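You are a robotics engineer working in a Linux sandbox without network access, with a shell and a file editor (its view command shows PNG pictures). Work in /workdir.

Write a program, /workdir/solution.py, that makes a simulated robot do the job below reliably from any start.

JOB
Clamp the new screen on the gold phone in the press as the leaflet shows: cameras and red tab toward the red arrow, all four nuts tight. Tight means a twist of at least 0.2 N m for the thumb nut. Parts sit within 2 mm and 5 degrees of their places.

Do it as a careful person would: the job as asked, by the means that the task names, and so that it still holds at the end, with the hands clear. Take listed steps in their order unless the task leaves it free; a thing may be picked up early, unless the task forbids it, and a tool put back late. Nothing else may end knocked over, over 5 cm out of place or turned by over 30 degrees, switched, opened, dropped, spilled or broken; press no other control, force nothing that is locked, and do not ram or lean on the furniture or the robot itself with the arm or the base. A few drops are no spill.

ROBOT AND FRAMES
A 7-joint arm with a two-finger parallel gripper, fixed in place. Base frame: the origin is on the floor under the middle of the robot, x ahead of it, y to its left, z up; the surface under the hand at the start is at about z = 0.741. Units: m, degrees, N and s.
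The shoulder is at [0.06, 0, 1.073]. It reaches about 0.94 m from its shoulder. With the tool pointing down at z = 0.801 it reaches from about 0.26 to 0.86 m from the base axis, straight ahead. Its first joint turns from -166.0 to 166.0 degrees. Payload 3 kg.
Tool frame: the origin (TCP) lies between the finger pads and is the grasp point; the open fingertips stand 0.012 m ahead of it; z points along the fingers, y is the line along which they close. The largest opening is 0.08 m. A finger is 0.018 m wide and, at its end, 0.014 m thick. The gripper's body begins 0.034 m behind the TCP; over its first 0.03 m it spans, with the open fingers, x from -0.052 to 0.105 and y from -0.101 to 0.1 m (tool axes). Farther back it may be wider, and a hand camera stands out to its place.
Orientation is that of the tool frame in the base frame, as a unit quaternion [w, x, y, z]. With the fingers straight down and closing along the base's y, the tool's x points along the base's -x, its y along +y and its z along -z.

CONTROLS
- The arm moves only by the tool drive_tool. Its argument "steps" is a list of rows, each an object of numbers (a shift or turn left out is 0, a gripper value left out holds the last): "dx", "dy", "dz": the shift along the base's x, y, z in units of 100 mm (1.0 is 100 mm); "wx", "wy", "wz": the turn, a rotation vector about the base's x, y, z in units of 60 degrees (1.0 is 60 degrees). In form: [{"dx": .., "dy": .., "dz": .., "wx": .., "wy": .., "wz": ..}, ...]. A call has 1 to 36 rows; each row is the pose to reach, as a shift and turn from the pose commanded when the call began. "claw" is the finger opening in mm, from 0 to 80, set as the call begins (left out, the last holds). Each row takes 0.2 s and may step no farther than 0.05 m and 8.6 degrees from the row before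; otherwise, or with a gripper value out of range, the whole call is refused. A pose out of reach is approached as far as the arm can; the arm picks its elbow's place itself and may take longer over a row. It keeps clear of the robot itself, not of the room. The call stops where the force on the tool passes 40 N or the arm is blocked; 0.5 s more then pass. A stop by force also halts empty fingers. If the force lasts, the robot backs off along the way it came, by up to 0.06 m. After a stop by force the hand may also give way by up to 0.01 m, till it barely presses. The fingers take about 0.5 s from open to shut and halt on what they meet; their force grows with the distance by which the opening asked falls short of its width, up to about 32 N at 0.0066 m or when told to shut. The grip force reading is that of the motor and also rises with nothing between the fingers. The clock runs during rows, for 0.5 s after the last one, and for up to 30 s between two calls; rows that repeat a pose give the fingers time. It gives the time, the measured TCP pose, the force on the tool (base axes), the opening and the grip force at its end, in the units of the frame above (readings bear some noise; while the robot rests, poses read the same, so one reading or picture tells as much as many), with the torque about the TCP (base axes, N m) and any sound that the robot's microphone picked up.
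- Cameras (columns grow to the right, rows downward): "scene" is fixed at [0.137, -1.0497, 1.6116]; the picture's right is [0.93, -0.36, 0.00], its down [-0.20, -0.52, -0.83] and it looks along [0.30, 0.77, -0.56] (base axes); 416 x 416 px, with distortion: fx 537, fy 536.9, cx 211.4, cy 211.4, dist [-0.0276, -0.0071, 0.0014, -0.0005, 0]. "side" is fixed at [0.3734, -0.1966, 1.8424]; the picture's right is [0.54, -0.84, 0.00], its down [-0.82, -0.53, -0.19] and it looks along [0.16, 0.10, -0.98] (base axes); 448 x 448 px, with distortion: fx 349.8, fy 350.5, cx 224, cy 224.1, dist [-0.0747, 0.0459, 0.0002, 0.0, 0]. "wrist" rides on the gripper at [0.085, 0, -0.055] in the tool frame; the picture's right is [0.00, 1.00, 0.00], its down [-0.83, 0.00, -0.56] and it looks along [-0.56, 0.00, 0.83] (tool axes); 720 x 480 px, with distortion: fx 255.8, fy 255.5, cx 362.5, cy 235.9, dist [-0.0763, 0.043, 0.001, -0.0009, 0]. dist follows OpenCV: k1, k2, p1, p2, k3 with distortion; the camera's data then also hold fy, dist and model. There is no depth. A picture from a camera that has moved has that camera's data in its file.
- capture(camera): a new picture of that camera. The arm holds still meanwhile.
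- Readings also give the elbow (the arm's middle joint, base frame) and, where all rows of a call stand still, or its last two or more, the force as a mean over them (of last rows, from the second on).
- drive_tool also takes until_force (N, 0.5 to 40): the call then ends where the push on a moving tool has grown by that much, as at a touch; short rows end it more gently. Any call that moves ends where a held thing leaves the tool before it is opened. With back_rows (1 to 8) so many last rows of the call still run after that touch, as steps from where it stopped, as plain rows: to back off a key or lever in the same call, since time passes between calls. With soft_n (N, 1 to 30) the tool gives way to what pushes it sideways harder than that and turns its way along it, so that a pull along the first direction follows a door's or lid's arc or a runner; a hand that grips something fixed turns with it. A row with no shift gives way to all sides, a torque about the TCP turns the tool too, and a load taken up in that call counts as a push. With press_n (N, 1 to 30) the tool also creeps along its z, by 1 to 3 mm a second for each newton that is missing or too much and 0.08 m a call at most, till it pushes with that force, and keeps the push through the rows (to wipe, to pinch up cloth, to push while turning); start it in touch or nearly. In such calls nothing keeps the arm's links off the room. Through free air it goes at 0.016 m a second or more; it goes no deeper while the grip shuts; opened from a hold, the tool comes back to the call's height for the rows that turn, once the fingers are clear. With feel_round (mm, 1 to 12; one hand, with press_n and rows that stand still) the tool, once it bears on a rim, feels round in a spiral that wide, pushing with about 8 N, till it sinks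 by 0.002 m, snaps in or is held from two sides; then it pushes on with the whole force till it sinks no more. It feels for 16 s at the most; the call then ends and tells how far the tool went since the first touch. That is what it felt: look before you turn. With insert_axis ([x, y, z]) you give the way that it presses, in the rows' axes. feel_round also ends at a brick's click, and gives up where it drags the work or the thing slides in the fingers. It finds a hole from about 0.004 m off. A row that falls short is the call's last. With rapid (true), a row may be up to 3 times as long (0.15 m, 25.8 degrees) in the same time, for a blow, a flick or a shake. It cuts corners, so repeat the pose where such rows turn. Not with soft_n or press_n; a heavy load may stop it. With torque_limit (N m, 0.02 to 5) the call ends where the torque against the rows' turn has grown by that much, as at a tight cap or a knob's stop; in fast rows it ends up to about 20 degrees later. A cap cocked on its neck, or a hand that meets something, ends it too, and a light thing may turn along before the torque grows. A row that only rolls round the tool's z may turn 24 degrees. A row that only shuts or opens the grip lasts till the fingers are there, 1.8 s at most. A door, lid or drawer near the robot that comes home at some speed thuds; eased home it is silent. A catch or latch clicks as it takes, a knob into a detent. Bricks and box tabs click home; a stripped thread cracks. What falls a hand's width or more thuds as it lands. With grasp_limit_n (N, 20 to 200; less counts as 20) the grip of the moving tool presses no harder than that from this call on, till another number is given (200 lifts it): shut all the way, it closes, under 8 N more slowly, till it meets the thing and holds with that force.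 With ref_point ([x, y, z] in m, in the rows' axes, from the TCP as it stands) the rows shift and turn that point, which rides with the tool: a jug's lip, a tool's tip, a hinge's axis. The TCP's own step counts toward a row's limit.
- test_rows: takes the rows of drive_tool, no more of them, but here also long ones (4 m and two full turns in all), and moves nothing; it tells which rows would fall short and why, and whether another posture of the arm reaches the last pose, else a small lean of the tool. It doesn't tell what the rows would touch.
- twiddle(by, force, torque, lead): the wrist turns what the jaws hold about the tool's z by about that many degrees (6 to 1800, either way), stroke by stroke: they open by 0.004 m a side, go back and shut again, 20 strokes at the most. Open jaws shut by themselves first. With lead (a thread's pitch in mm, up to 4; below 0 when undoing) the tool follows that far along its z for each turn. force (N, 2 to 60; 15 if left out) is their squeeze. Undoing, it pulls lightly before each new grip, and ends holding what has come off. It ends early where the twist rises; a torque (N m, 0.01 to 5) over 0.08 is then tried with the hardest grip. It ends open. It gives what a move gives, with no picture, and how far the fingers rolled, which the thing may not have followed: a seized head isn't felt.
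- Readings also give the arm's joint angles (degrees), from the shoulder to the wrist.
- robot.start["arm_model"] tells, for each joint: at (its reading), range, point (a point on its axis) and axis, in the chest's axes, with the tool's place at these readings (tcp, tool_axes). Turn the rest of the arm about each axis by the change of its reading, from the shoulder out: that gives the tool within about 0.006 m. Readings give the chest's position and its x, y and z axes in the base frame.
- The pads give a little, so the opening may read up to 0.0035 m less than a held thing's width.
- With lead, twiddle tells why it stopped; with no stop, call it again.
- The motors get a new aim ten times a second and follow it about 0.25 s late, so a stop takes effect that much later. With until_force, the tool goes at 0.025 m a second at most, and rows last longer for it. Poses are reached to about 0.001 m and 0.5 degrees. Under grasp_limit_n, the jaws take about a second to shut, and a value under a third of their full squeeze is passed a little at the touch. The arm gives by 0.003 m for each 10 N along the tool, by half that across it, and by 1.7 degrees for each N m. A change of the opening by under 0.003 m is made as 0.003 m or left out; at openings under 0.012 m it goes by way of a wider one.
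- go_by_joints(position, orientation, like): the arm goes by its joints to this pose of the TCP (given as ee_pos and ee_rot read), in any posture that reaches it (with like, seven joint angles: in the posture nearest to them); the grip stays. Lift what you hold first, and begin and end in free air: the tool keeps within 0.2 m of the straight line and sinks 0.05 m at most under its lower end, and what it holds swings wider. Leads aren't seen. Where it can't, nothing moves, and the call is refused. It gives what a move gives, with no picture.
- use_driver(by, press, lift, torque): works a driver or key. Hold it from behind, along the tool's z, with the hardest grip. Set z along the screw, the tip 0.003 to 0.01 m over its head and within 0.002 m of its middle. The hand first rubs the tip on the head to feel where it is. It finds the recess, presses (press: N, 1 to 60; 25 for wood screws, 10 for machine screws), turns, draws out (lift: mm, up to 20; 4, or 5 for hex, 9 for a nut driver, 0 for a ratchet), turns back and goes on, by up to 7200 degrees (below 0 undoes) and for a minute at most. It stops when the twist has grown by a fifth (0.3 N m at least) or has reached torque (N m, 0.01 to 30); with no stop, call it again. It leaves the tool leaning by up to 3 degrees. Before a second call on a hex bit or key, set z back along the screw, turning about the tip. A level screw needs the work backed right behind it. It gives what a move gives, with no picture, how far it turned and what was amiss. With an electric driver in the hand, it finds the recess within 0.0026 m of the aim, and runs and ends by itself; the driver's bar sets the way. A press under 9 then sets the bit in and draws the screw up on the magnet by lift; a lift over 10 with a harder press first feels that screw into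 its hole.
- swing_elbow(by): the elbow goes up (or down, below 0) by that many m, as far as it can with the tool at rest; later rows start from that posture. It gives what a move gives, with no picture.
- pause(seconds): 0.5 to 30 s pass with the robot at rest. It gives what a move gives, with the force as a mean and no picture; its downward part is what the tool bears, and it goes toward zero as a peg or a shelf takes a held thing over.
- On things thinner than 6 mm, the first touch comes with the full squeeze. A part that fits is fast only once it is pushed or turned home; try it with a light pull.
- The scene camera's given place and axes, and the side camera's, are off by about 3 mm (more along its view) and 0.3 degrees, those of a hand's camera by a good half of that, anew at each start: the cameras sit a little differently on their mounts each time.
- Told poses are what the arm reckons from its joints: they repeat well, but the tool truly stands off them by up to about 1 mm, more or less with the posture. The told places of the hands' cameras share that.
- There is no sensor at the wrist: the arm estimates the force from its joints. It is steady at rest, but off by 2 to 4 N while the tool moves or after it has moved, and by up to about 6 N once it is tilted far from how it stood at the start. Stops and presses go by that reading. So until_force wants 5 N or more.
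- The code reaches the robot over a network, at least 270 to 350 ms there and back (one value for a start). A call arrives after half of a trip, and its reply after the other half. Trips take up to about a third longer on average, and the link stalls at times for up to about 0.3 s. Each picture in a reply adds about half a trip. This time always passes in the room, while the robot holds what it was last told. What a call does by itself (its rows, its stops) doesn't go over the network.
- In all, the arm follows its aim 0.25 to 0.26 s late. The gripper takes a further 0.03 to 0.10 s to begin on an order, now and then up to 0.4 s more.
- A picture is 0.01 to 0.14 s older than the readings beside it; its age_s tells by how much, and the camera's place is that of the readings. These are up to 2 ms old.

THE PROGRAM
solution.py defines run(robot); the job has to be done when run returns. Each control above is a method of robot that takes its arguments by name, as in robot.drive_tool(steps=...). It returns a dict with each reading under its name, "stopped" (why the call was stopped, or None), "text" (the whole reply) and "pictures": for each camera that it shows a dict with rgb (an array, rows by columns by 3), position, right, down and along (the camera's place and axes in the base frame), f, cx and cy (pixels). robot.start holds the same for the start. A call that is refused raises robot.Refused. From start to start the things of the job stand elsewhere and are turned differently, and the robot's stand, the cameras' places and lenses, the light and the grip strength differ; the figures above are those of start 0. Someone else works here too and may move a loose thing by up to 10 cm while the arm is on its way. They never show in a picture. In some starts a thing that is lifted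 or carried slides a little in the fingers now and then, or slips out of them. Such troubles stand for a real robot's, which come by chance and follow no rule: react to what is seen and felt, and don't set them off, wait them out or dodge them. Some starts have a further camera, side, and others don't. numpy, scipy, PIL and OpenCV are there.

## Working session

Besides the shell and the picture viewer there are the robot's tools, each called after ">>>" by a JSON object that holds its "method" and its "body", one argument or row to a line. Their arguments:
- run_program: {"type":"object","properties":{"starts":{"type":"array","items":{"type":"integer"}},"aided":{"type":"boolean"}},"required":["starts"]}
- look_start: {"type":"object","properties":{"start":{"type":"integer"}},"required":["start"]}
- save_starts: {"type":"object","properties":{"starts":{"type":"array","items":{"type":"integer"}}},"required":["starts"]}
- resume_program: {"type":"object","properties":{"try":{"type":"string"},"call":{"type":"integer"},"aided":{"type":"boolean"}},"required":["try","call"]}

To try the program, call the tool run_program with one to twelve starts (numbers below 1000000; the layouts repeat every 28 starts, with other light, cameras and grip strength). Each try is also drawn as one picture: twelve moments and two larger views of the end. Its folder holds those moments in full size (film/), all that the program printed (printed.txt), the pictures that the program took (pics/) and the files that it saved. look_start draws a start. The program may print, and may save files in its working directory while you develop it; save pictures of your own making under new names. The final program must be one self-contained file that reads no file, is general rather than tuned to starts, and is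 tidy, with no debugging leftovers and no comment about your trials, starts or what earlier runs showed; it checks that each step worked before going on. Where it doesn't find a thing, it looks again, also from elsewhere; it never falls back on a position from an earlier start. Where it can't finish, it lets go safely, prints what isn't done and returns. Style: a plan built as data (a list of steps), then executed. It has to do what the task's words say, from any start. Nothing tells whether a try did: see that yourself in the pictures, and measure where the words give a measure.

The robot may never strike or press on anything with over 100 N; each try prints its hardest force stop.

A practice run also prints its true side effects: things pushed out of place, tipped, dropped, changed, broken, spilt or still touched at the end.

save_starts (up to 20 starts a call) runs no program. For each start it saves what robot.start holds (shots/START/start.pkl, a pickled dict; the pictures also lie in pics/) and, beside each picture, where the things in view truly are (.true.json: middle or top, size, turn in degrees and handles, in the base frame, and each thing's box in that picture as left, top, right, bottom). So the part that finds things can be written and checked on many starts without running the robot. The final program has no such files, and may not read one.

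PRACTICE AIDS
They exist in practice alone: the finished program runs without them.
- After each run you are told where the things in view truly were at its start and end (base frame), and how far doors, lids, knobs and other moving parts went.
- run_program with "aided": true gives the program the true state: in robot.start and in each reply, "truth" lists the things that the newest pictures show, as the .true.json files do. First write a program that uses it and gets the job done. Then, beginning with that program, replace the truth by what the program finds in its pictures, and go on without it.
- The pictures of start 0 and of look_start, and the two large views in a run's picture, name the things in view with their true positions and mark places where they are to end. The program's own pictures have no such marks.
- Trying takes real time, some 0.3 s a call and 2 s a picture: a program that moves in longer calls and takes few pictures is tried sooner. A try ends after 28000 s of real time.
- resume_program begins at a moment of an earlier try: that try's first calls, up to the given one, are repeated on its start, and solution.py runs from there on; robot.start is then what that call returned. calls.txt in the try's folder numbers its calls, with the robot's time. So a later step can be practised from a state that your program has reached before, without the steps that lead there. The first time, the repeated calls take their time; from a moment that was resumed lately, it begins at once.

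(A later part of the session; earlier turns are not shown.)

View /workdir/view/a.png

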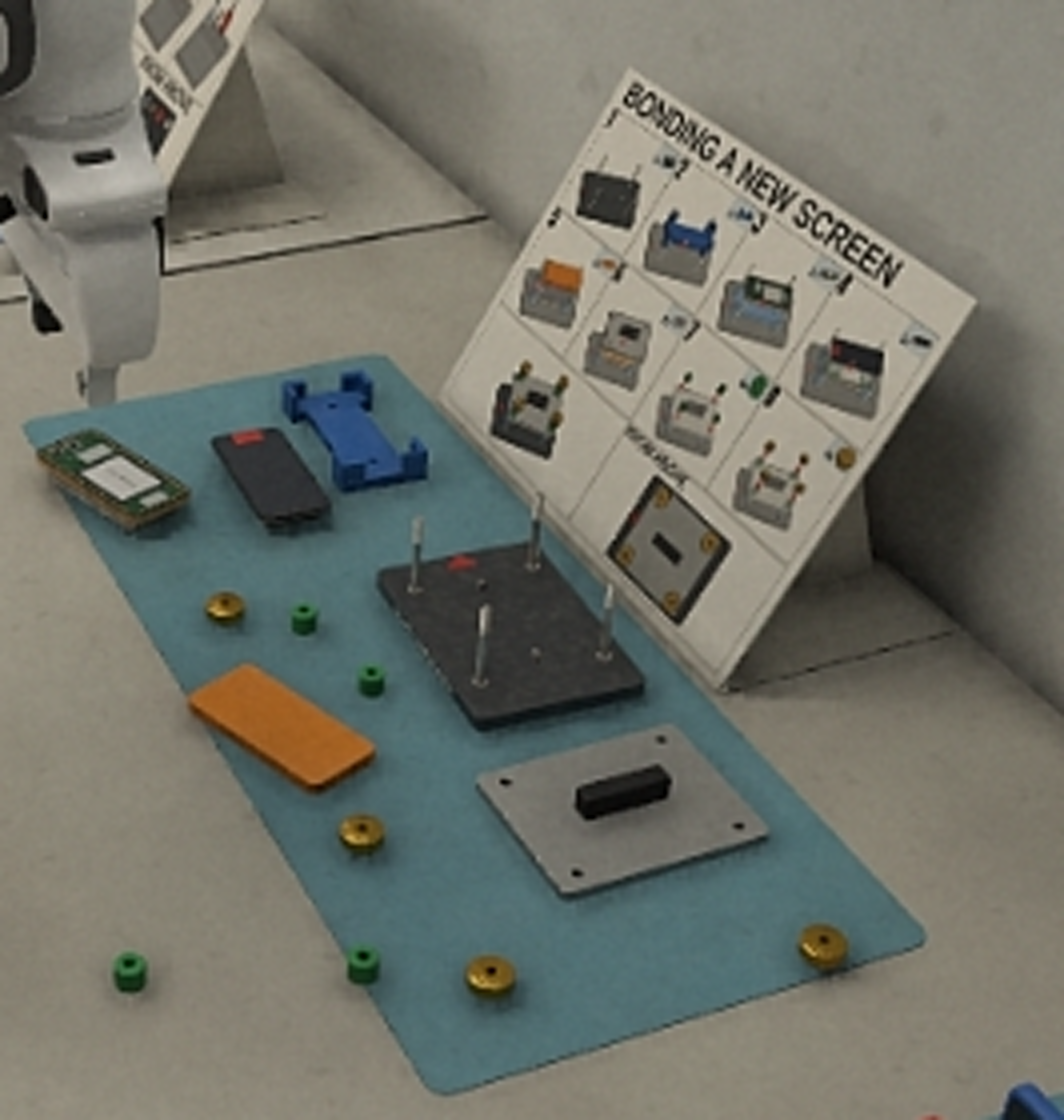

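View /workdir/view/w0.png

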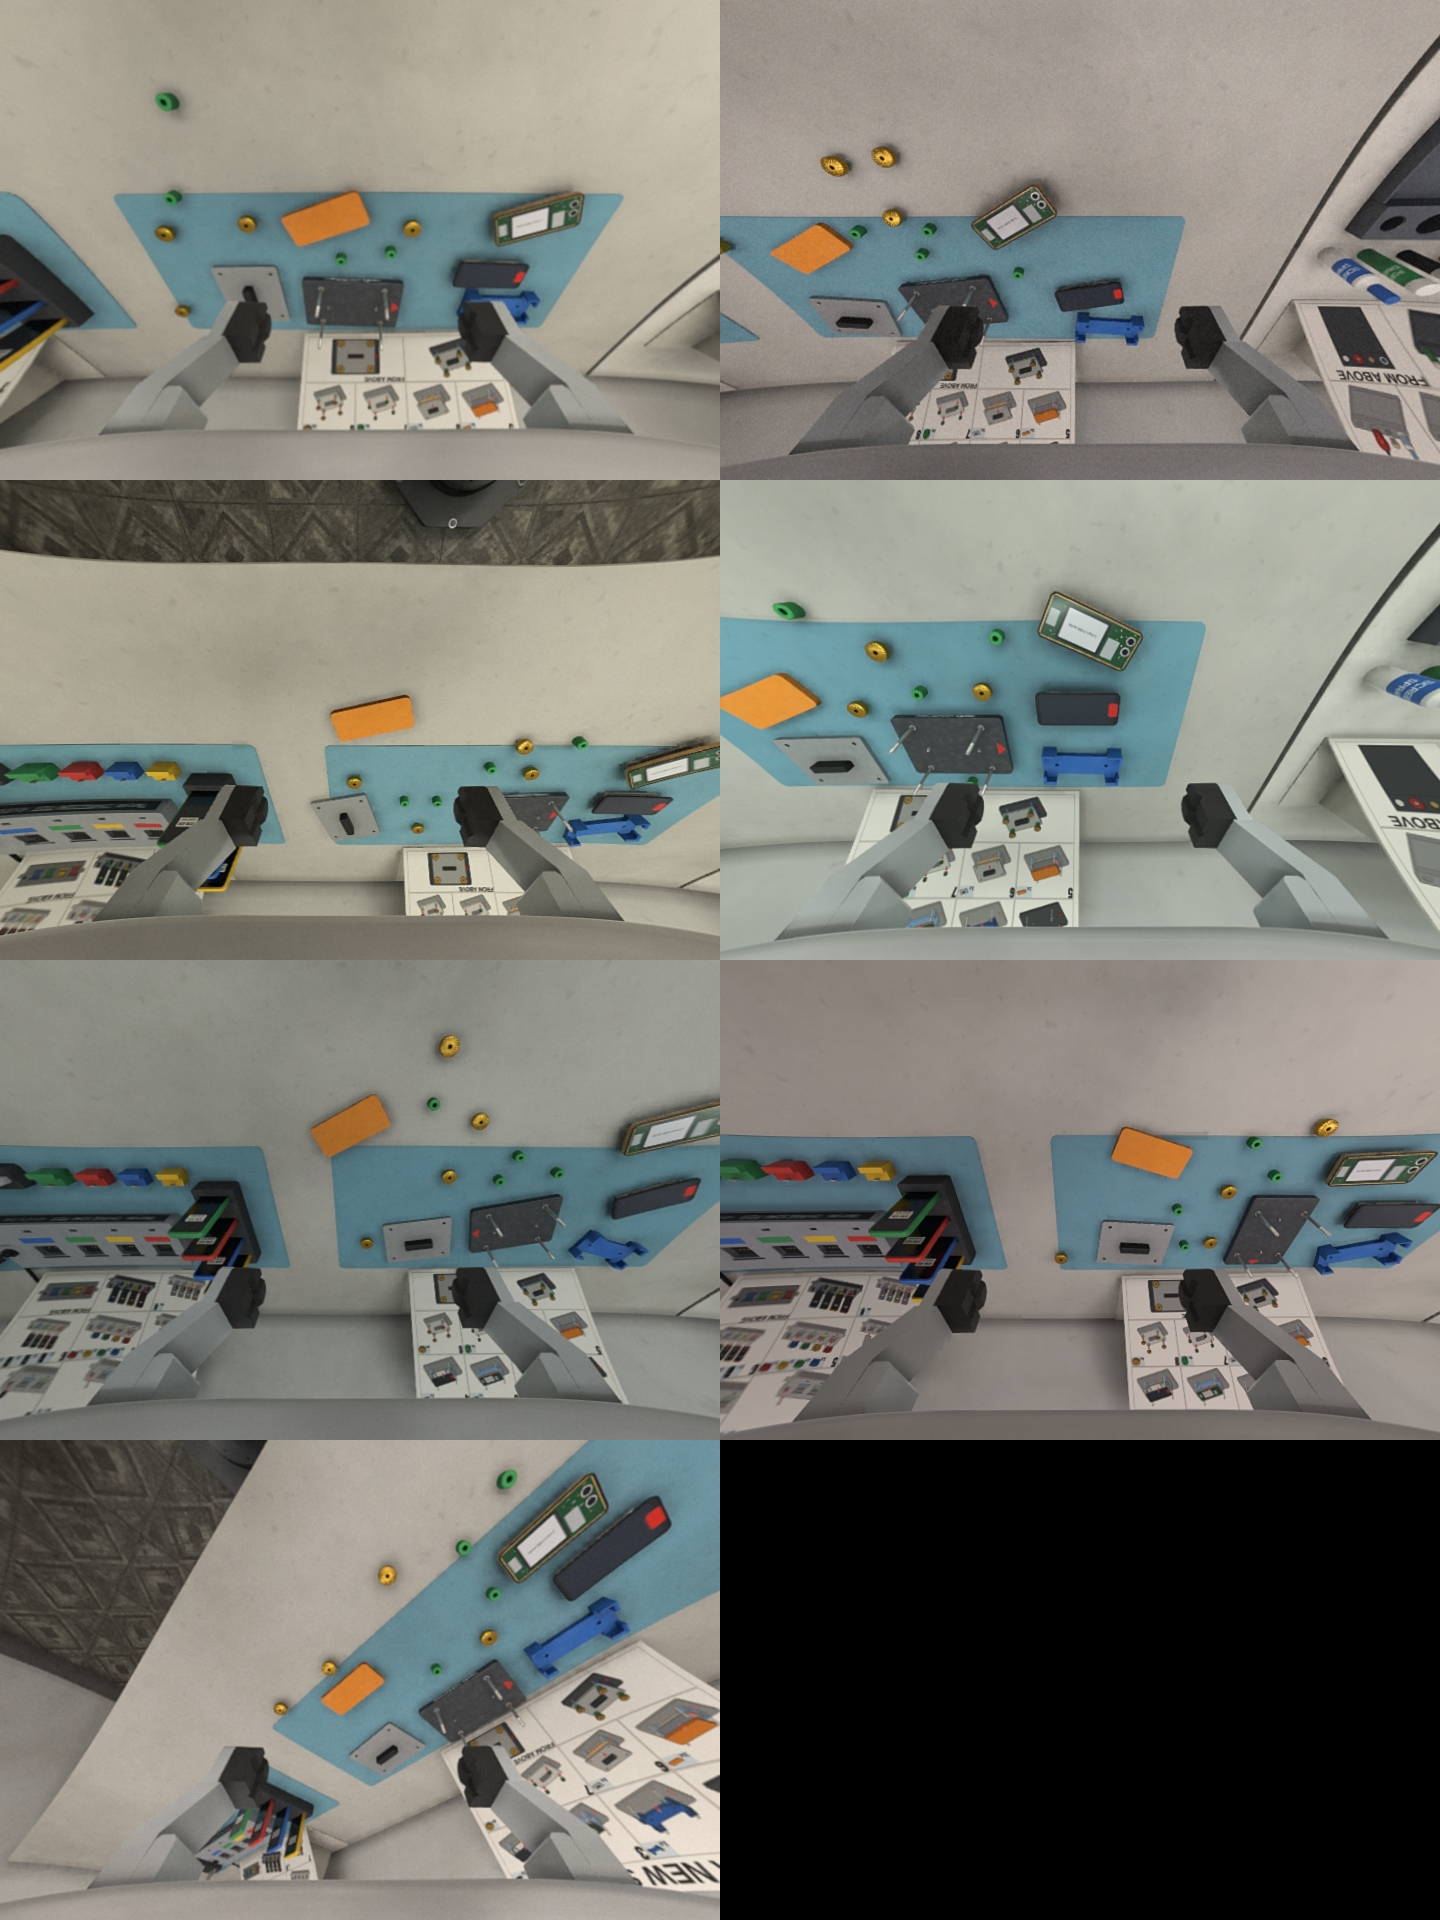

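```bash
cd /workdir; python3 -c "
import cv2,numpy as np
ims=[cv2.imread(f'shots/{s}/pics/000_side.png') for s in range(28)]
for k in range(2):
    L=ims[4+k*12:4+k*12+12]
    cv2.imwrite(f'view/s{k}.png',np.vstack([np.hstack(L[i:i+4]) for i in (0,4,8)]))
"; grep -E '^[0-9]|phone|screen' view/summ.txt | cut -c1-100 | awk '/^[0-9]/{print $1; next}{print}' | grep -v mould | sed -n '20,200p'
```

```text
     opened gold phone [0.482, 0.348, 0.758] [0.124, 0.058, 0.008] -73.0 0 [0.754, 0.762]
     new screen [0.622, 0.408, 0.757] [0.124, 0.058, 0.003] -65.0 0 [0.756, 0.759]
     green phone [0.61, -0.435, 0.81] [0.058, 0.01, 0.124] -90.0 0 [0.748, 0.872]
5
     opened gold phone [0.518, 0.221, 0.76] [0.124, 0.058, 0.008] -87.0 0 [0.756, 0.764]
     new screen [0.62, 0.311, 0.757] [0.124, 0.058, 0.003] -89.0 0 [0.756, 0.759]
     green phone [0.56, -0.535, 0.81] [0.058, 0.01, 0.124] -90.0 0 [0.748, 0.872]
     red phone [0.612, -0.535, 0.81] [0.058, 0.01, 0.124] -90.0 0 [0.748, 0.872]
6
     opened gold phone [0.284, 0.595, 0.76] [0.124, 0.058, 0.008] -42.0 0 [0.756, 0.764]
     new screen [0.31, 0.686, 0.757] [0.124, 0.058, 0.003] -39.0 0 [0.756, 0.759]
7
     opened gold phone [0.468, 0.392, 0.758] [0.124, 0.058, 0.008] -60.0 0 [0.754, 0.762]
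     new screen [0.613, 0.421, 0.757] [0.124, 0.058, 0.003] -92.0 0 [0.756, 0.759]
     green phone [0.61, -0.385, 0.81] [0.058, 0.01, 0.124] -90.0 0 [0.748, 0.872]
     red phone [0.662, -0.385, 0.81] [0.058, 0.01, 0.124] -90.0 0 [0.748, 0.872]
8
     opened gold phone [0.546, 0.394, 0.76] [0.124, 0.058, 0.008] -109.0 0 [0.756, 0.764]
     new screen [0.648, 0.388, 0.757] [0.124, 0.058, 0.003] -90.0 0 [0.756, 0.759]
     green phone [0.61, -0.435, 0.81] [0.058, 0.01, 0.124] -90.0 0 [0.748, 0.872]
     red phone [0.662, -0.435, 0.81] [0.058, 0.01, 0.124] -90.0 0 [0.748, 0.872]
9
     opened gold phone [0.488, 0.167, 0.759] [0.124, 0.058, 0.008] -70.0 2 [0.754, 0.765]
     new screen [0.619, 0.128, 0.757] [0.124, 0.058, 0.003] -88.0 0 [0.756, 0.759]
10
     opened gold phone [0.58, 0.388, 0.76] [0.124, 0.058, 0.008] -87.0 0 [0.756, 0.764]
     new screen [0.675, 0.375, 0.757] [0.124, 0.058, 0.003] -93.0 0 [0.756, 0.759]
11
     opened gold phone [0.215, 0.592, 0.76] [0.124, 0.058, 0.008] -54.0 0 [0.756, 0.764]
     new screen [0.32, 0.633, 0.757] [0.124, 0.058, 0.003] -33.0 0 [0.756, 0.759]
12
     opened gold phone [0.241, 0.613, 0.76] [0.124, 0.058, 0.008] -30.0 0 [0.756, 0.764]
     new screen [0.271, 0.737, 0.757] [0.124, 0.058, 0.003] -43.0 0 [0.756, 0.759]
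     screen rest [0.271, 0.737, 0.749] [0.1, 0.044, 0.014] -43.0 0 [0.742, 0.756]
13
     opened gold phone [0.562, 0.284, 0.76] [0.124, 0.058, 0.008] -94.0 0 [0.756, 0.764]
     new screen [0.662, 0.262, 0.757] [0.124, 0.058, 0.003] -89.0 0 [0.756, 0.759]
     phone rest [0.562, 0.284, 0.749] [0.1, 0.044, 0.014] -94.0 0 [0.742, 0.756]
14
     opened gold phone [0.186, 0.682, 0.76] [0.124, 0.058, 0.008] -43.0 0 [0.756, 0.764]
     new screen [0.234, 0.761, 0.757] [0.124, 0.058, 0.003] -53.0 0 [0.756, 0.759]
     screen rest [0.234, 0.761, 0.749] [0.1, 0.044, 0.014] -53.0 0 [0.742, 0.756]
15
     opened gold phone [0.29, 0.573, 0.76] [0.124, 0.058, 0.008] -36.0 0 [0.756, 0.764]
     new screen [0.288, 0.709, 0.757] [0.124, 0.058, 0.003] -54.0 0 [0.756, 0.759]
     phone rest [0.29, 0.573, 0.749] [0.1, 0.044, 0.014] -36.0 0 [0.742, 0.756]
16
     opened gold phone [0.295, 0.631, 0.76] [0.124, 0.058, 0.008] -28.0 0 [0.756, 0.764]
     new screen [0.356, 0.711, 0.757] [0.124, 0.058, 0.003] -39.0 0 [0.756, 0.759]
17
     opened gold phone [0.511, -0.192, 0.759] [0.124, 0.058, 0.008] -109.0 2 [0.754, 0.765]
     new screen [0.645, -0.246, 0.757] [0.124, 0.058, 0.003] -140.0 0 [0.756, 0.759]
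     screen rest [0.645, -0.246, 0.749] [0.1, 0.044, 0.014] -140.0 0 [0.742, 0.756]
18
     opened gold phone [0.548, 0.285, 0.76] [0.124, 0.058, 0.008] -102.0 0 [0.756, 0.764]
     new screen [0.645, 0.281, 0.757] [0.124, 0.058, 0.003] -88.0 0 [0.756, 0.759]
     phone rest [0.548, 0.285, 0.749] [0.1, 0.044, 0.014] -102.0 0 [0.742, 0.756]
     screen rest [0.645, 0.281, 0.749] [0.1, 0.044, 0.014] -88.0 0 [0.742, 0.756]
19
     opened gold phone [0.487, 0.308, 0.76] [0.124, 0.058, 0.008] -121.0 0 [0.756, 0.764]
     new screen [0.611, 0.277, 0.757] [0.124, 0.058, 0.003] -79.0 0 [0.756, 0.759]
     phone rest [0.487, 0.308, 0.749] [0.1, 0.044, 0.014] -121.0 0 [0.742, 0.756]
     screen rest [0.611, 0.277, 0.749] [0.1, 0.044, 0.014] -79.0 0 [0.742, 0.756]
20
     opened gold phone [0.189, 0.557, 0.759] [0.124, 0.058, 0.008] -17.0 1 [0.754, 0.764]
     new screen [0.248, 0.719, 0.757] [0.124, 0.058, 0.003] -44.0 0 [0.756, 0.759]
     phone rest [0.189, 0.556, 0.748] [0.1, 0.044, 0.014] -17.0 1 [0.74, 0.756]
21
     opened gold phone [0.549, 0.367, 0.76] [0.124, 0.058, 0.008] -61.0 0 [0.756, 0.764]
     new screen [0.667, 0.427, 0.757] [0.124, 0.058, 0.003] -77.0 0 [0.756, 0.759]
     phone rest [0.549, 0.367, 0.749] [0.1, 0.044, 0.014] -61.0 0 [0.742, 0.756]
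     screen rest [0.667, 0.427, 0.749] [0.1, 0.044, 0.014] -77.0 0 [0.742, 0.756]
22
     opened gold phone [0.544, 0.293, 0.76] [0.124, 0.058, 0.008] -68.0 0 [0.756, 0.764]
     new screen [0.67, 0.368, 0.757] [0.124, 0.058, 0.003] -99.0 0 [0.756, 0.759]
     phone rest [0.544, 0.293, 0.749] [0.1, 0.044, 0.014] -68.0 0 [0.742, 0.756]
     screen rest [0.67, 0.368, 0.749] [0.1, 0.044, 0.014] -99.0 0 [0.742, 0.756]
23
     opened gold phone [0.574, 0.253, 0.76] [0.124, 0.058, 0.008] -92.0 0 [0.756, 0.764]
     new screen [0.751, 0.245, 0.757] [0.124, 0.058, 0.003] -94.0 0 [0.756, 0.759]
     phone rest [0.574, 0.253, 0.749] [0.1, 0.044, 0.014] -92.0 0 [0.742, 0.756]
     screen rest [0.751, 0.245, 0.749] [0.1, 0.044, 0.014] -94.0 0 [0.742, 0.756]
24
     opened gold phone [0.576, 0.267, 0.76] [0.124, 0.058, 0.008] -84.0 0 [0.756, 0.764]
     new screen [0.743, 0.279, 0.757] [0.124, 0.058, 0.003] -62.0 0 [0.756, 0.759]
     phone rest [0.576, 0.267, 0.749] [0.1, 0.044, 0.014] -84.0 0 [0.742, 0.756]
     screen rest [0.743, 0.279, 0.749] [0.1, 0.044, 0.014] -62.0 0 [0.742, 0.756]
25
     opened gold phone [0.526, 0.375, 0.76] [0.124, 0.058, 0.008] -99.0 0 [0.756, 0.764]
     new screen [0.613, 0.335, 0.757] [0.124, 0.058, 0.003] -93.0 0 [0.756, 0.759]
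     phone rest [0.526, 0.375, 0.749] [0.1, 0.044, 0.014] -99.0 0 [0.742, 0.756]
     screen rest [0.613, 0.335, 0.749] [0.1, 0.044, 0.014] -93.0 0 [0.742, 0.756]
26
     opened gold phone [0.581, 0.473, 0.76] [0.124, 0.058, 0.008] -90.0 0 [0.756, 0.764]
     new screen [0.664, 0.432, 0.757] [0.124, 0.058, 0.003] -94.0 0 [0.756, 0.759]
     green phone [0.61, -0.385, 0.81] [0.058, 0.01, 0.124] -90.0 0 [0.748, 0.872]
27
     opened gold phone [0.558, 0.358, 0.76] [0.124, 0.058, 0.008] -76.0 0 [0.756, 0.764]
     new screen [0.658, 0.354, 0.757] [0.124, 0.058, 0.003] -95.0 0 [0.756, 0.759]
     phone rest [0.558, 0.358, 0.749] [0.1, 0.044, 0.014] -76.0 0 [0.742, 0.756]
```

View /workdir/view/s0.png

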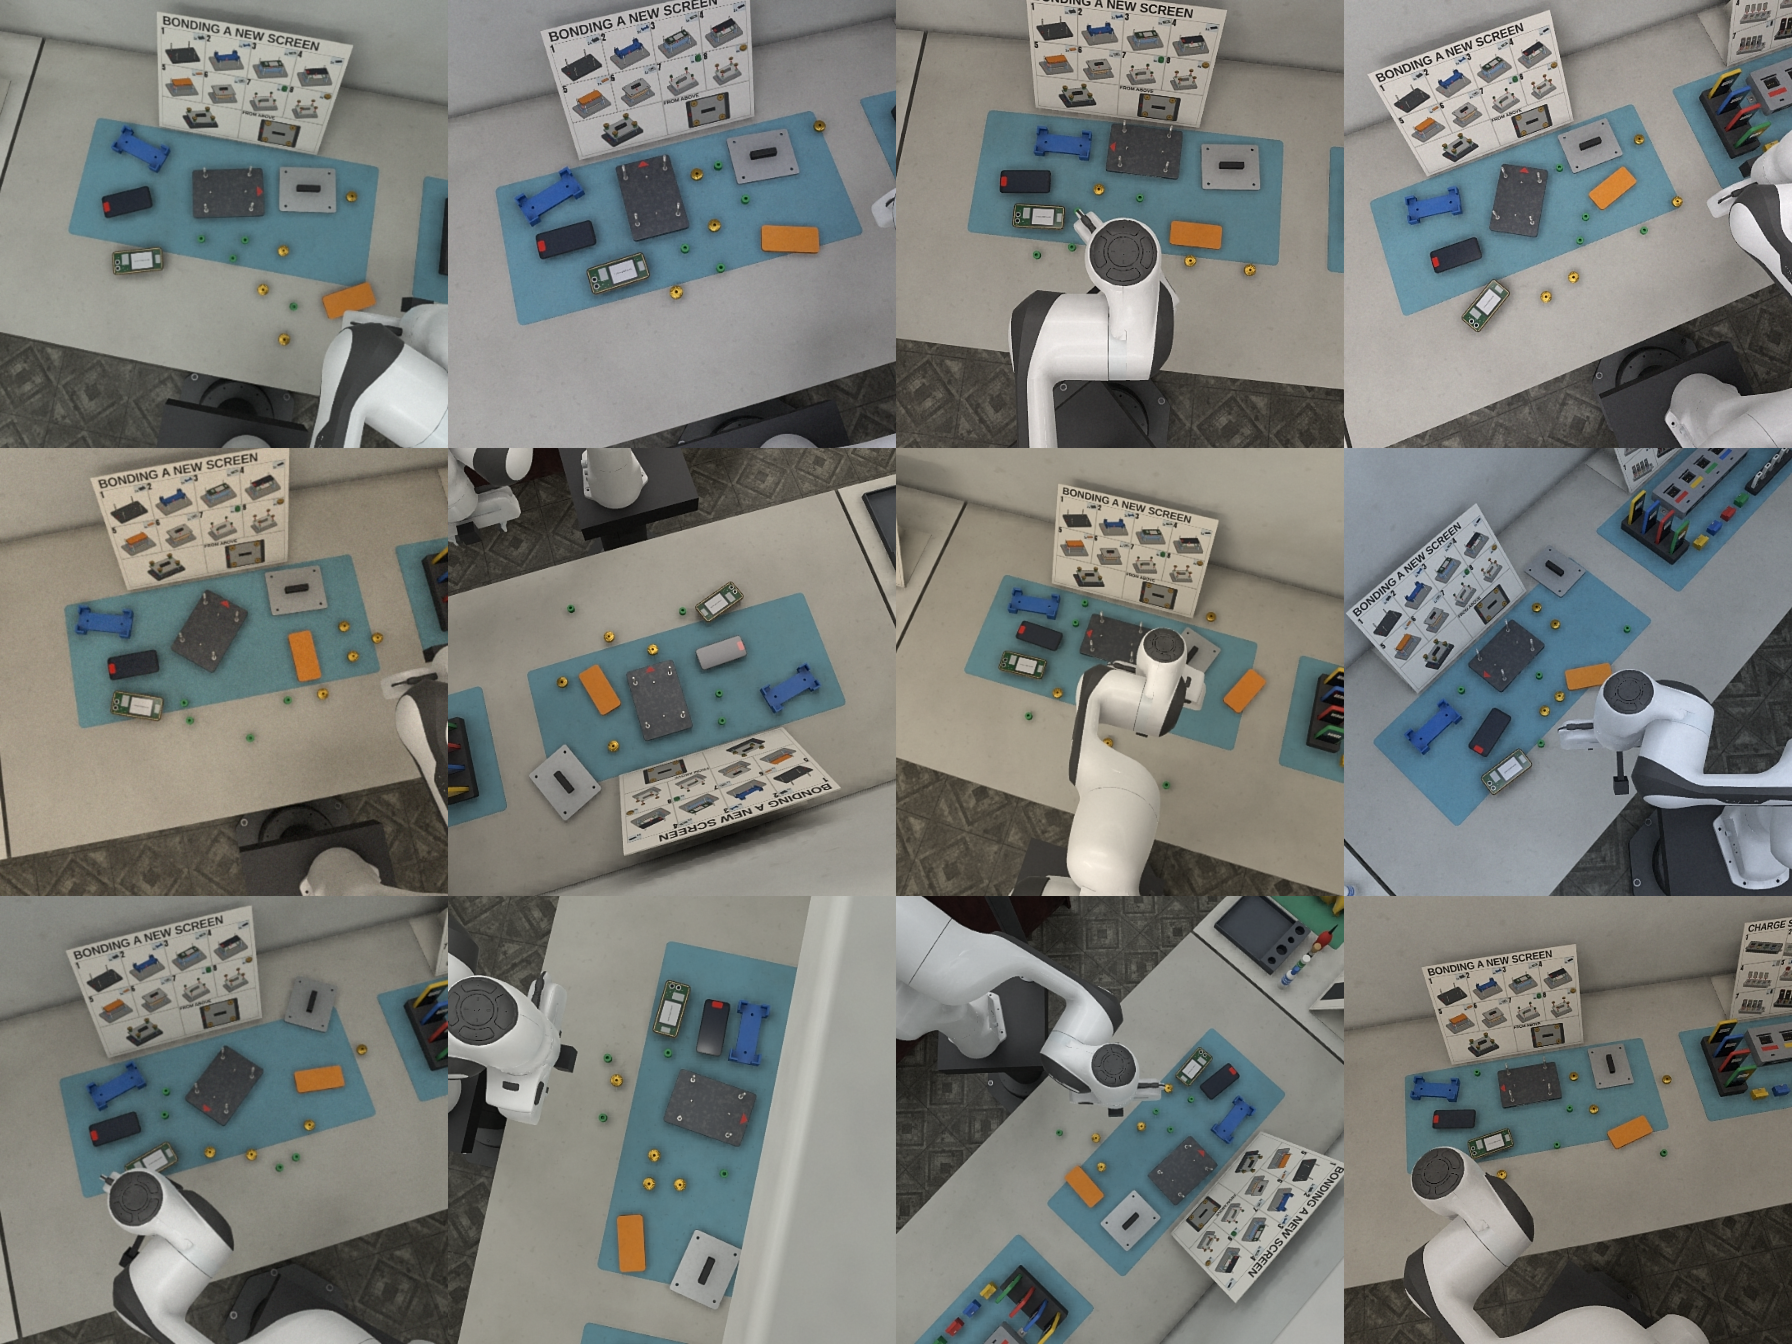

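View /workdir/view/s1.png

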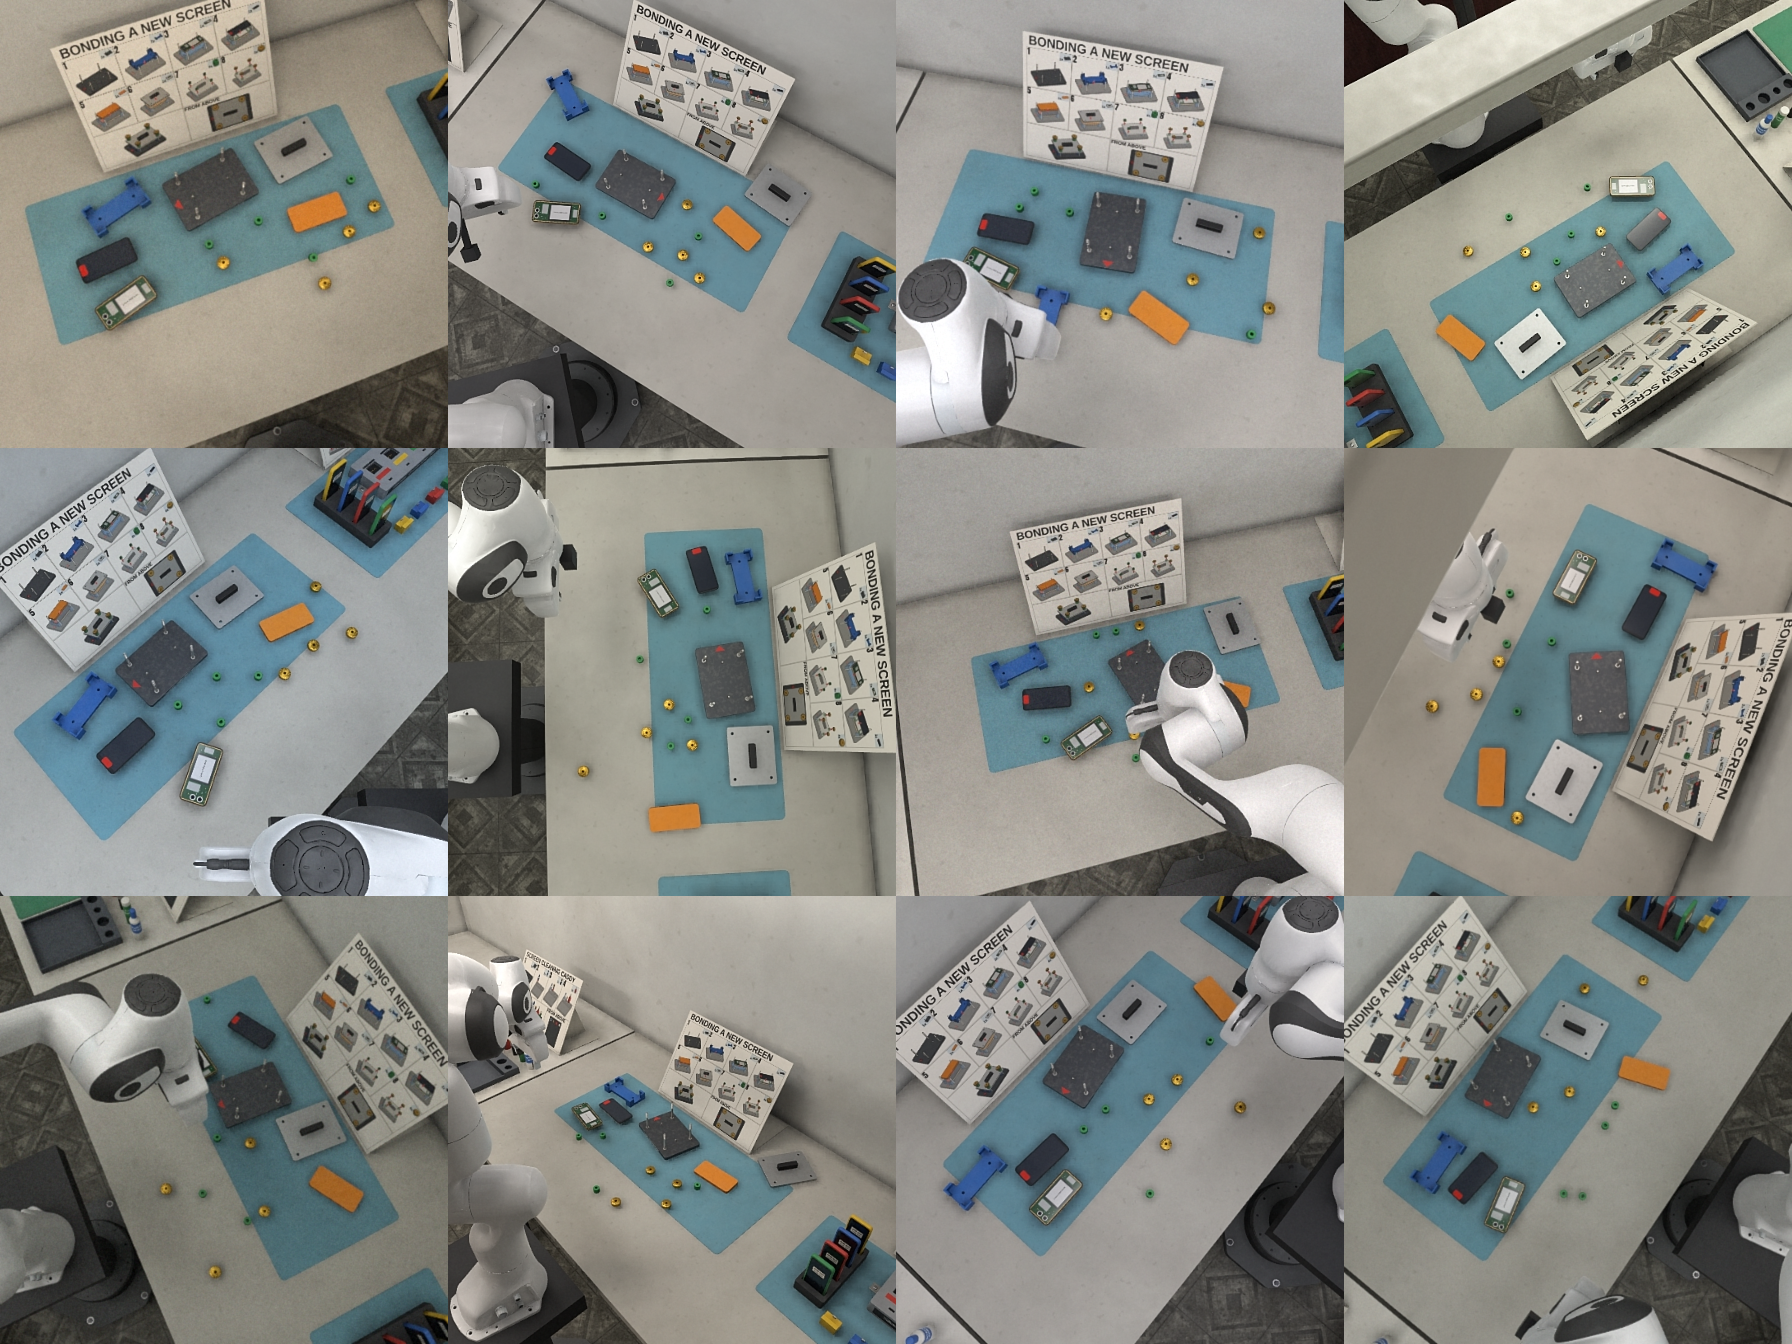

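```bash
cd /workdir; cat > dev/explore1.py <<'E'
import numpy as np, pickle, json
from scipy.spatial.transform import Rotation as Rot
def q2R(q): return Rot.from_quat([q[1],q[2],q[3],q[0]])
DOWN=Rot.from_quat([0,1,0,0])
def ori(yaw,pitch=0): return Rot.from_euler('z',yaw,degrees=True)*Rot.from_euler('y',-pitch,degrees=True)*DOWN
class A:
    def __init__(s,r):
        s.r=r; s.last=r.start; s.p=np.array(r.start['ee_pos']); s.R=q2R(r.start['ee_rot']); s.log=[]
    def go(s,p,R,**k):
        p=np.array(p,float); d=p-s.p; w=(R*s.R.inv()).as_rotvec(degrees=True)
        n=int(max(1,np.ceil(np.linalg.norm(d)/0.04),np.ceil(np.linalg.norm(w)/8)))
        rows=[dict(zip(('dx','dy','dz','wx','wy','wz'),map(float,np.r_[d*10,w/60]*(i/n)))) for i in range(1,n+1)]
        rows.append(rows[-1])
        s.last=s.r.drive_tool(steps=rows,**k); s.p=p; s.R=R
        print('go',p.round(4),'err',((np.array(s.last['ee_pos'])-p)*1000).round(1),(q2R(s.last['ee_rot'])*R.inv()).as_rotvec(degrees=True).round(2),s.last['stopped'],s.last['ft_force'],s.last['joint angles'],s.last['time'],list(s.last.get('pictures',{})))
    def cap(s,name):
        o=s.r.capture(camera='wrist'); s.log.append((name,o)); return o
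def run(robot):
    a=A(robot)
    T={t['name']:t for t in robot.start['truth']}
    print(robot.start['truth'])
    a.go([0.70,0.05,1.0],ori(0,25)); print(a.last['text']); o=a.cap('leaf0'); print(o['text'], o.keys())
    for y in (0.13,0.03,-0.07):
        a.go([0.78,y,0.97],ori(0,25)); a.cap('leaf')
    a.go([0.70,0.05,0.95],ori(0,0))
    for n,h in (('press base',0.86),('phone mould',0.81),('new screen',0.80),('opened gold phone',0.80),('pressure pad',0.80),('thumb nut',0.78),('rubber buffer',0.78),('pressure plate',0.81)):
        c=np.array(T[n]['centre'])
        a.go([a.p[0],a.p[1],0.9],a.R)
        a.go([c[0]+0.01,c[1],0.9],ori(0)); 
        a.go([c[0]+0.01,c[1],h],ori(0)); a.cap(n)
    a.go([a.p[0],a.p[1],0.9],a.R)
    pickle.dump(a.log,open('log.pkl','wb'))
E
cp dev/explore1.py solution.py; python3 - <<'E'
import re,numpy as np
for l in open('/workdir/view/summ.txt'):
    m=re.match(r'\s+(.*?) \[(.*?)\]',l)
    if not m: s=l.split()[0]; continue
    c=eval(m.group(2)); r=np.hypot(c[0],c[1]); r2=np.hypot(c[0]-0.06,c[1])
    if r2>0.76 and 'green' not in l and 'rest' not in l: print(s,m.group(1),c,round(r,3),round(r2,3))
E
```

```text
0 thumb nut (0.768, -0.353, 0.749) 0.845 0.791
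1 phone mould (0.734, 0.387, 0.755) 0.83 0.777
2 phone mould (0.807, 0.244, 0.755) 0.843 0.786
2 pressure plate (0.773, -0.331, 0.755) 0.841 0.786
2 thumb nut (0.802, -0.176, 0.749) 0.821 0.763
4 phone mould (0.767, 0.405, 0.755) 0.867 0.815
5 red phone (0.612, -0.535, 0.81) 0.813 0.769
6 press base (0.588, 0.566, 0.78) 0.816 0.774
6 phone mould (0.442, 0.707, 0.755) 0.834 0.804
6 pressure plate (0.73, 0.402, 0.755) 0.833 0.781
7 phone mould (0.757, 0.435, 0.755) 0.873 0.822
8 phone mould (0.77, 0.443, 0.755) 0.888 0.837
9 pressure plate (0.815, -0.334, 0.755) 0.881 0.826
10 phone mould (0.766, 0.423, 0.755) 0.875 0.823
10 rubber buffer (0.81, 0.286, 0.75) 0.859 0.803
10 thumb nut (0.873, -0.068, 0.747) 0.876 0.816
11 phone mould (0.342, 0.779, 0.755) 0.851 0.828
11 pressure plate (0.798, 0.447, 0.755) 0.915 0.863
11 rubber buffer (0.44, 0.71, 0.75) 0.835 0.805
11 thumb nut (0.676, 0.503, 0.749) 0.843 0.795
12 phone mould (0.368, 0.794, 0.755) 0.875 0.852
12 new screen (0.271, 0.737, 0.757) 0.785 0.767
12 pressure plate (0.82, 0.463, 0.755) 0.942 0.89
12 rubber buffer (0.417, 0.676, 0.75) 0.794 0.764
12 thumb nut (0.764, 0.288, 0.747) 0.816 0.761
14 press base (0.502, 0.632, 0.78) 0.807 0.771
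14 phone mould (0.354, 0.796, 0.755) 0.871 0.849
14 new screen (0.234, 0.761, 0.757) 0.796 0.781
15 phone mould (0.33, 0.822, 0.755) 0.886 0.865
15 pressure plate (0.7, 0.432, 0.755) 0.823 0.772
15 rubber buffer (0.446, 0.755, 0.75) 0.877 0.848
16 press base (0.596, 0.583, 0.78) 0.834 0.792
16 phone mould (0.47, 0.749, 0.755) 0.884 0.854
16 new screen (0.356, 0.711, 0.757) 0.795 0.77
16 pressure plate (0.763, 0.455, 0.755) 0.888 0.837
17 phone mould (0.845, -0.284, 0.755) 0.891 0.835
17 pressure plate (0.418, -0.768, 0.755) 0.874 0.847
20 phone mould (0.336, 0.816, 0.755) 0.882 0.861
21 phone mould (0.773, 0.403, 0.755) 0.872 0.819
22 phone mould (0.778, 0.422, 0.755) 0.885 0.833
22 rubber buffer (0.815, 0.205, 0.75) 0.84 0.782
22 rubber buffer (0.812, 0.151, 0.75) 0.826 0.767
23 phone mould (0.79, 0.388, 0.755) 0.88 0.827
25 pressure plate (0.83, -0.203, 0.754) 0.854 0.796
26 phone mould (0.75, 0.561, 0.755) 0.937 0.889
27 phone mould (0.749, 0.374, 0.755) 0.837 0.784
```

>>> {"method": "run_program", "body": {
  "starts": [0],
  "aided": true
}}

```text
start 0: the program ran to its end; ended at 60 s after 42 calls; force stops 0; side effects: none; picture: runs/004_start0/film.png
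truly, at the start (base frame, m): press base middle [0.742, -0.014, 0.78], turned -93.0 degrees; phone mould middle [0.752, 0.265, 0.755], turned -93.0 degrees; opened gold phone middle [0.552, 0.262, 0.76], turned -71.0 degrees; new screen middle [0.666, 0.225, 0.757], turned -93.0 degrees; pressure pad middle [0.56, -0.051, 0.747], turned -69.0 degrees; pressure plate middle [0.725, -0.2, 0.755], turned 1.0 degrees; rubber buffer middle [0.634, -0.031, 0.75], turned 86.0 degrees; rubber buffer middle [0.619, 0.05, 0.75], turned -163.0 degrees; rubber buffer middle [0.52, -0.269, 0.75], turned 167.0 degrees; rubber buffer middle [0.397, -0.224, 0.748], turned -139.0 degrees; thumb nut middle [0.573, 0.08, 0.749], turned 130.0 degrees; thumb nut middle [0.768, -0.353, 0.749], turned -104.0 degrees; thumb nut middle [0.564, -0.169, 0.749], turned 6.0 degrees; thumb nut middle [0.581, -0.305, 0.749], turned -137.0 degrees; phone rest middle [0.552, 0.262, 0.749], turned -71.0 degrees; screen rest middle [0.666, 0.225, 0.749], turned -93.0 degrees
truly, at the end (base frame, m): press base middle [0.742, -0.014, 0.78], turned -93.0 degrees; phone mould middle [0.752, 0.265, 0.755], turned -93.0 degrees; opened gold phone middle [0.552, 0.262, 0.76], turned -71.0 degrees; new screen middle [0.666, 0.225, 0.757], turned -93.0 degrees; pressure pad middle [0.56, -0.051, 0.747], turned -69.0 degrees; pressure plate middle [0.725, -0.2, 0.755], turned 1.0 degrees; rubber buffer middle [0.634, -0.031, 0.75], turned 86.0 degrees; rubber buffer middle [0.619, 0.05, 0.75], turned -163.0 degrees; rubber buffer middle [0.52, -0.269, 0.75], turned 167.0 degrees; rubber buffer middle [0.47, -0.19, 0.748], turned -141.0 degrees; thumb nut middle [0.573, 0.08, 0.749], turned 130.0 degrees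; thumb nut middle [0.768, -0.353, 0.749], turned -104.0 degrees; thumb nut middle [0.564, -0.169, 0.749], turned 6.0 degrees; thumb nut middle [0.581, -0.305, 0.749], turned -137.0 degrees; leaflet middle [0.94, 0.092, 0.873], turned -90.0 degrees; blue phone middle [0.714, -0.585, 0.81], turned -90.0 degrees
676 0.225 0.9  ] err [-0.6  0.4  0.3] [ 0.    0.   -0.11] None [2.0, -0.1, 1.3] [13.7, 30.0, 7.1, 102.7, -4.8, 47.6, 23.2] 25.9 []
go [0.676 0.225 0.8  ] err [0.  0.1 0. ] [-0.11  0.11 -0.11] None [-0.2, -0.3, 1.1] [13.3, 40.7, 7.2, 101.7, -7.7, 38.1, 24.9] 27.5 []
go [0.676 0.225 0.9  ] err [-0.1  0.1  0.5] [ 0.    0.   -0.11] None [-0.2, 1.9, -0.6] [12.4, 30.2, 8.5, 102.5, -5.8, 47.8, 23.8] 29.6 []
go [0.562 0.262 0.9  ] err [-0.7  0.1  0.4] [-0.11  0.   -0.11] None [1.2, 0.5, 0.8] [16.6, 17.1, 11.0, 123.7, -5.2, 39.6, 31.3] 31.3 []
go [0.562 0.262 0.8  ] err [-0.4 -0.1 -0.4] [0.   0.11 0.  ] None [0.3, 1.1, 0.9] [18.5, 29.7, 8.4, 122.8, -8.9, 28.1, 33.8] 32.9 []
go [0.562 0.262 0.9  ] err [-0.4  0.   0.1] [ 0.    0.   -0.11] None [0.9, 0.7, 0.3] [16.7, 17.2, 10.9, 123.7, -5.1, 39.6, 31.1] 35.0 []
go [ 0.57  -0.051  0.9  ] err [-0.3  0.1  0.3] [0.   0.11 0.  ] None [0.9, 0.3, -0.4] [-5.1, 9.4, -0.6, 134.8, 0.1, 35.8, -5.7] 37.7 []
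go [ 0.57  -0.051  0.8  ] err [0.2 0.6 0.4] [-0.11  0.11 -0.11] None [0.8, -0.1, 0.7] [-5.1, 23.4, -0.5, 134.0, 0.3, 22.7, -5.8] 39.3 []
go [ 0.57  -0.051  0.9  ] err [0.1 0.4 0.3] [-0.11  0.   -0.11] None [0.4, 0.3, 0.2] [-5.0, 9.5, -0.7, 134.8, 0.1, 35.7, -5.6] 41.4 []
go [ 0.591 -0.305  0.9  ] err [-0.6  0.4 -0.1] [-0.11  0.11 -0.11] None [1.5, 0.5, 1.2] [-22.2, 23.6, -8.0, 113.4, 4.5, 43.3, -32.8] 44.0 []
go [ 0.591 -0.305  0.78 ] err [0.2 0.5 0.3] [-0.11  0.11 -0.11] None [-0.2, 0.8, 0.5] [-23.7, 37.4, -6.0, 111.9, 6.9, 31.0, -34.3] 45.6 []
go [ 0.591 -0.305  0.9  ] err [-0.1  0.5  0.4] [-0.11  0.   -0.11] None [0.3, -0.1, -1.0] [-22.3, 23.5, -7.9, 113.4, 4.4, 43.3, -32.7] 47.7 []
go [ 0.407 -0.224  0.9  ] err [-0.2  0.1 -0.3] [-0.11  0.   -0.11] None [0.4, -0.7, 0.6] [-22.4, -4.6, -10.7, 153.8, -1.8, 30.7, -31.4] 50.0 []
go [ 0.407 -0.224  0.78 ] err [-0.5  0.4  0.2] [-0.11  0.11 -0.11] None [-0.9, -0.3, 0.9] [-24.5, 17.6, -6.2, 151.9, 9.6, 10.7, -39.8] 51.6 []
go [ 0.407 -0.224  0.9  ] err [ 0.1  0.6 -0.1] [-0.11  0.11 -0.11] None [0.7, -0.3, -0.5] [-20.5, -4.6, -12.6, 153.7, -2.1, 30.8, -31.2] 53.7 []
go [ 0.735 -0.2    0.9  ] err [-0.5  0.5 -0.6] [-0.11  0.23 -0.11] None [-0.1, -0.1, -0.2] [-12.4, 38.1, -5.0, 88.9, 3.7, 53.3, -18.5] 56.6 []
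go [ 0.735 -0.2    0.81 ] err [ 0.1  0.1 -0.1] [ 0.    0.11 -0.11] None [-1.4, 0.1, 1.2] [-12.9, 46.7, -4.3, 88.4, 4.4, 45.2, -18.8] 58.2 []
go [ 0.735 -0.2    0.9  ] err [-0.2  0.   0.7] [-0.11  0.   -0.11] None [-0.1, 0.6, -0.5] [-12.5, 38.0, -4.9, 88.9, 3.6, 53.3, -18.5] 60.3 []
```

```bash
cd /workdir; ls runs/004_start0 runs/004_start0/pics; head -c 3500 runs/004_start0/printed.txt | tail -c 1200; cat runs/004_start0/calls.txt | head -5 | cut -c1-300; python3 -c "
import cv2,numpy as np,glob
f=sorted(glob.glob('runs/004_start0/pics/*wrist.png'))
print(f)
ims=[cv2.imread(x) for x in f]
L=[cv2.resize(i[::-1,::-1][:420,60:660],None,fx=1.5,fy=1.5,interpolation=cv2.INTER_CUBIC) for i in ims[1:5]]
cv2.imwrite('view/a.png',np.vstack([np.hstack(L[:2]),np.hstack(L[2:])]))
L=ims[5:13]
cv2.imwrite('view/b.png',np.vstack([np.hstack(L[i:i+2]) for i in (0,2,4,6)]))
"
```

```text
runs/004_start0:
calls.txt
film
film.png
log.pkl
pics
printed.txt
solution.py

runs/004_start0/pics:
000_scene.json
000_scene.png
000_side.json
000_side.png
000_wrist.json
000_wrist.png
002_wrist.json
002_wrist.png
004_wrist.json
004_wrist.png
007_wrist.json
007_wrist.png
009_wrist.json
009_wrist.png
015_wrist.json
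015_wrist.png
020_wrist.json
020_wrist.png
025_wrist.json
025_wrist.png
030_wrist.json
030_wrist.png
035_wrist.json
035_wrist.png
040_wrist.json
040_wrist.png
045_wrist.json
045_wrist.png
050_wrist.json
050_wrist.png
]
go [0.7  0.05 1.  ] err [-0.9  0.3  0. ] [-0.02 -0.07  0.11] None [-1.4, -0.1, 2.8] [2.4, 11.8, 2.0, 123.4, -6.2, 20.0, 9.5] 2.3 []
time: 2.3
ee_pos: [0.6991, 0.0503, 1.0]
ee_rot: [0.217, -0.001, 0.976, 0.0]
ft_force: [-1.4, -0.1, 2.8]
moment: [0.0, 0.0, 0.07]
opening: 0.08
grip_force: 0.1
joint angles: [2.4, 11.8, 2.0, 123.4, -6.2, 20.0, 9.5]
elbow: [0.2048, 0.009, 1.365]
joints allow a turn about the tool's z of: [150.0, -250.0]
chest position: [-0.0001, -0.0, 1.0731]
chest axes: [[1.0, 0.0, 0.0], [0.0, 1.0, 0.0], [0.0, 0.0, 1.0]]
taken dict_keys(['stopped', 'text', 'taken', 'truth', 'pictures'])
go [0.78 0.13 0.97] err [-0.1  0.1  0.2] [-0.05 -0.07  0.22] None [0.0, 0.1, 3.2] [9.8, 28.3, 0.6, 102.7, -10.8, 24.8, 19.0] 4.4 []
go [0.78 0.03 0.97] err [-0.5  0.5  0.4] [ 0.09 -0.07  0.14] None [-1.3, -0.4, 2.7] [-0.8, 26.4, 3.4, 106.1, -5.7, 22.6, 6.5] 6.7 []
go [ 0.78 -0.07  0.97] err [0.2 0.4 0.2] [-0.02 -0.07  0.11] None [-0.2, 1.8, 1.8] [-11.7, 27.1, 6.5, 105.2, -0.2, 23.0, -6.6] 9.0 []
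go [0.7  0.05 0.95] err [0.1 0.5 0.6] [-0.11  0.   -0.11] None [0.9, -0.6, 0.5] [-1.3, 23.6, 6.4, 104.7, -3.4, 51.9, 6.7] 11.3 []
go [0.7  0.05 0.9 ] err [-0.1 -0.1 -0.1] [-0.11  0.11 -0.11] No1 2.3 s drive_tool
2 2.6 s capture
3 4.4 s drive_tool
4 4.8 s capture
5 6.7 s drive_tool
['runs/004_start0/pics/000_wrist.png', 'runs/004_start0/pics/002_wrist.png', 'runs/004_start0/pics/004_wrist.png', 'runs/004_start0/pics/007_wrist.png', 'runs/004_start0/pics/009_wrist.png', 'runs/004_start0/pics/015_wrist.png', 'runs/004_start0/pics/020_wrist.png', 'runs/004_start0/pics/025_wrist.png', 'runs/004_start0/pics/030_wrist.png', 'runs/004_start0/pics/035_wrist.png', 'runs/004_start0/pics/040_wrist.png', 'runs/004_start0/pics/045_wrist.png', 'runs/004_start0/pics/050_wrist.png']
```

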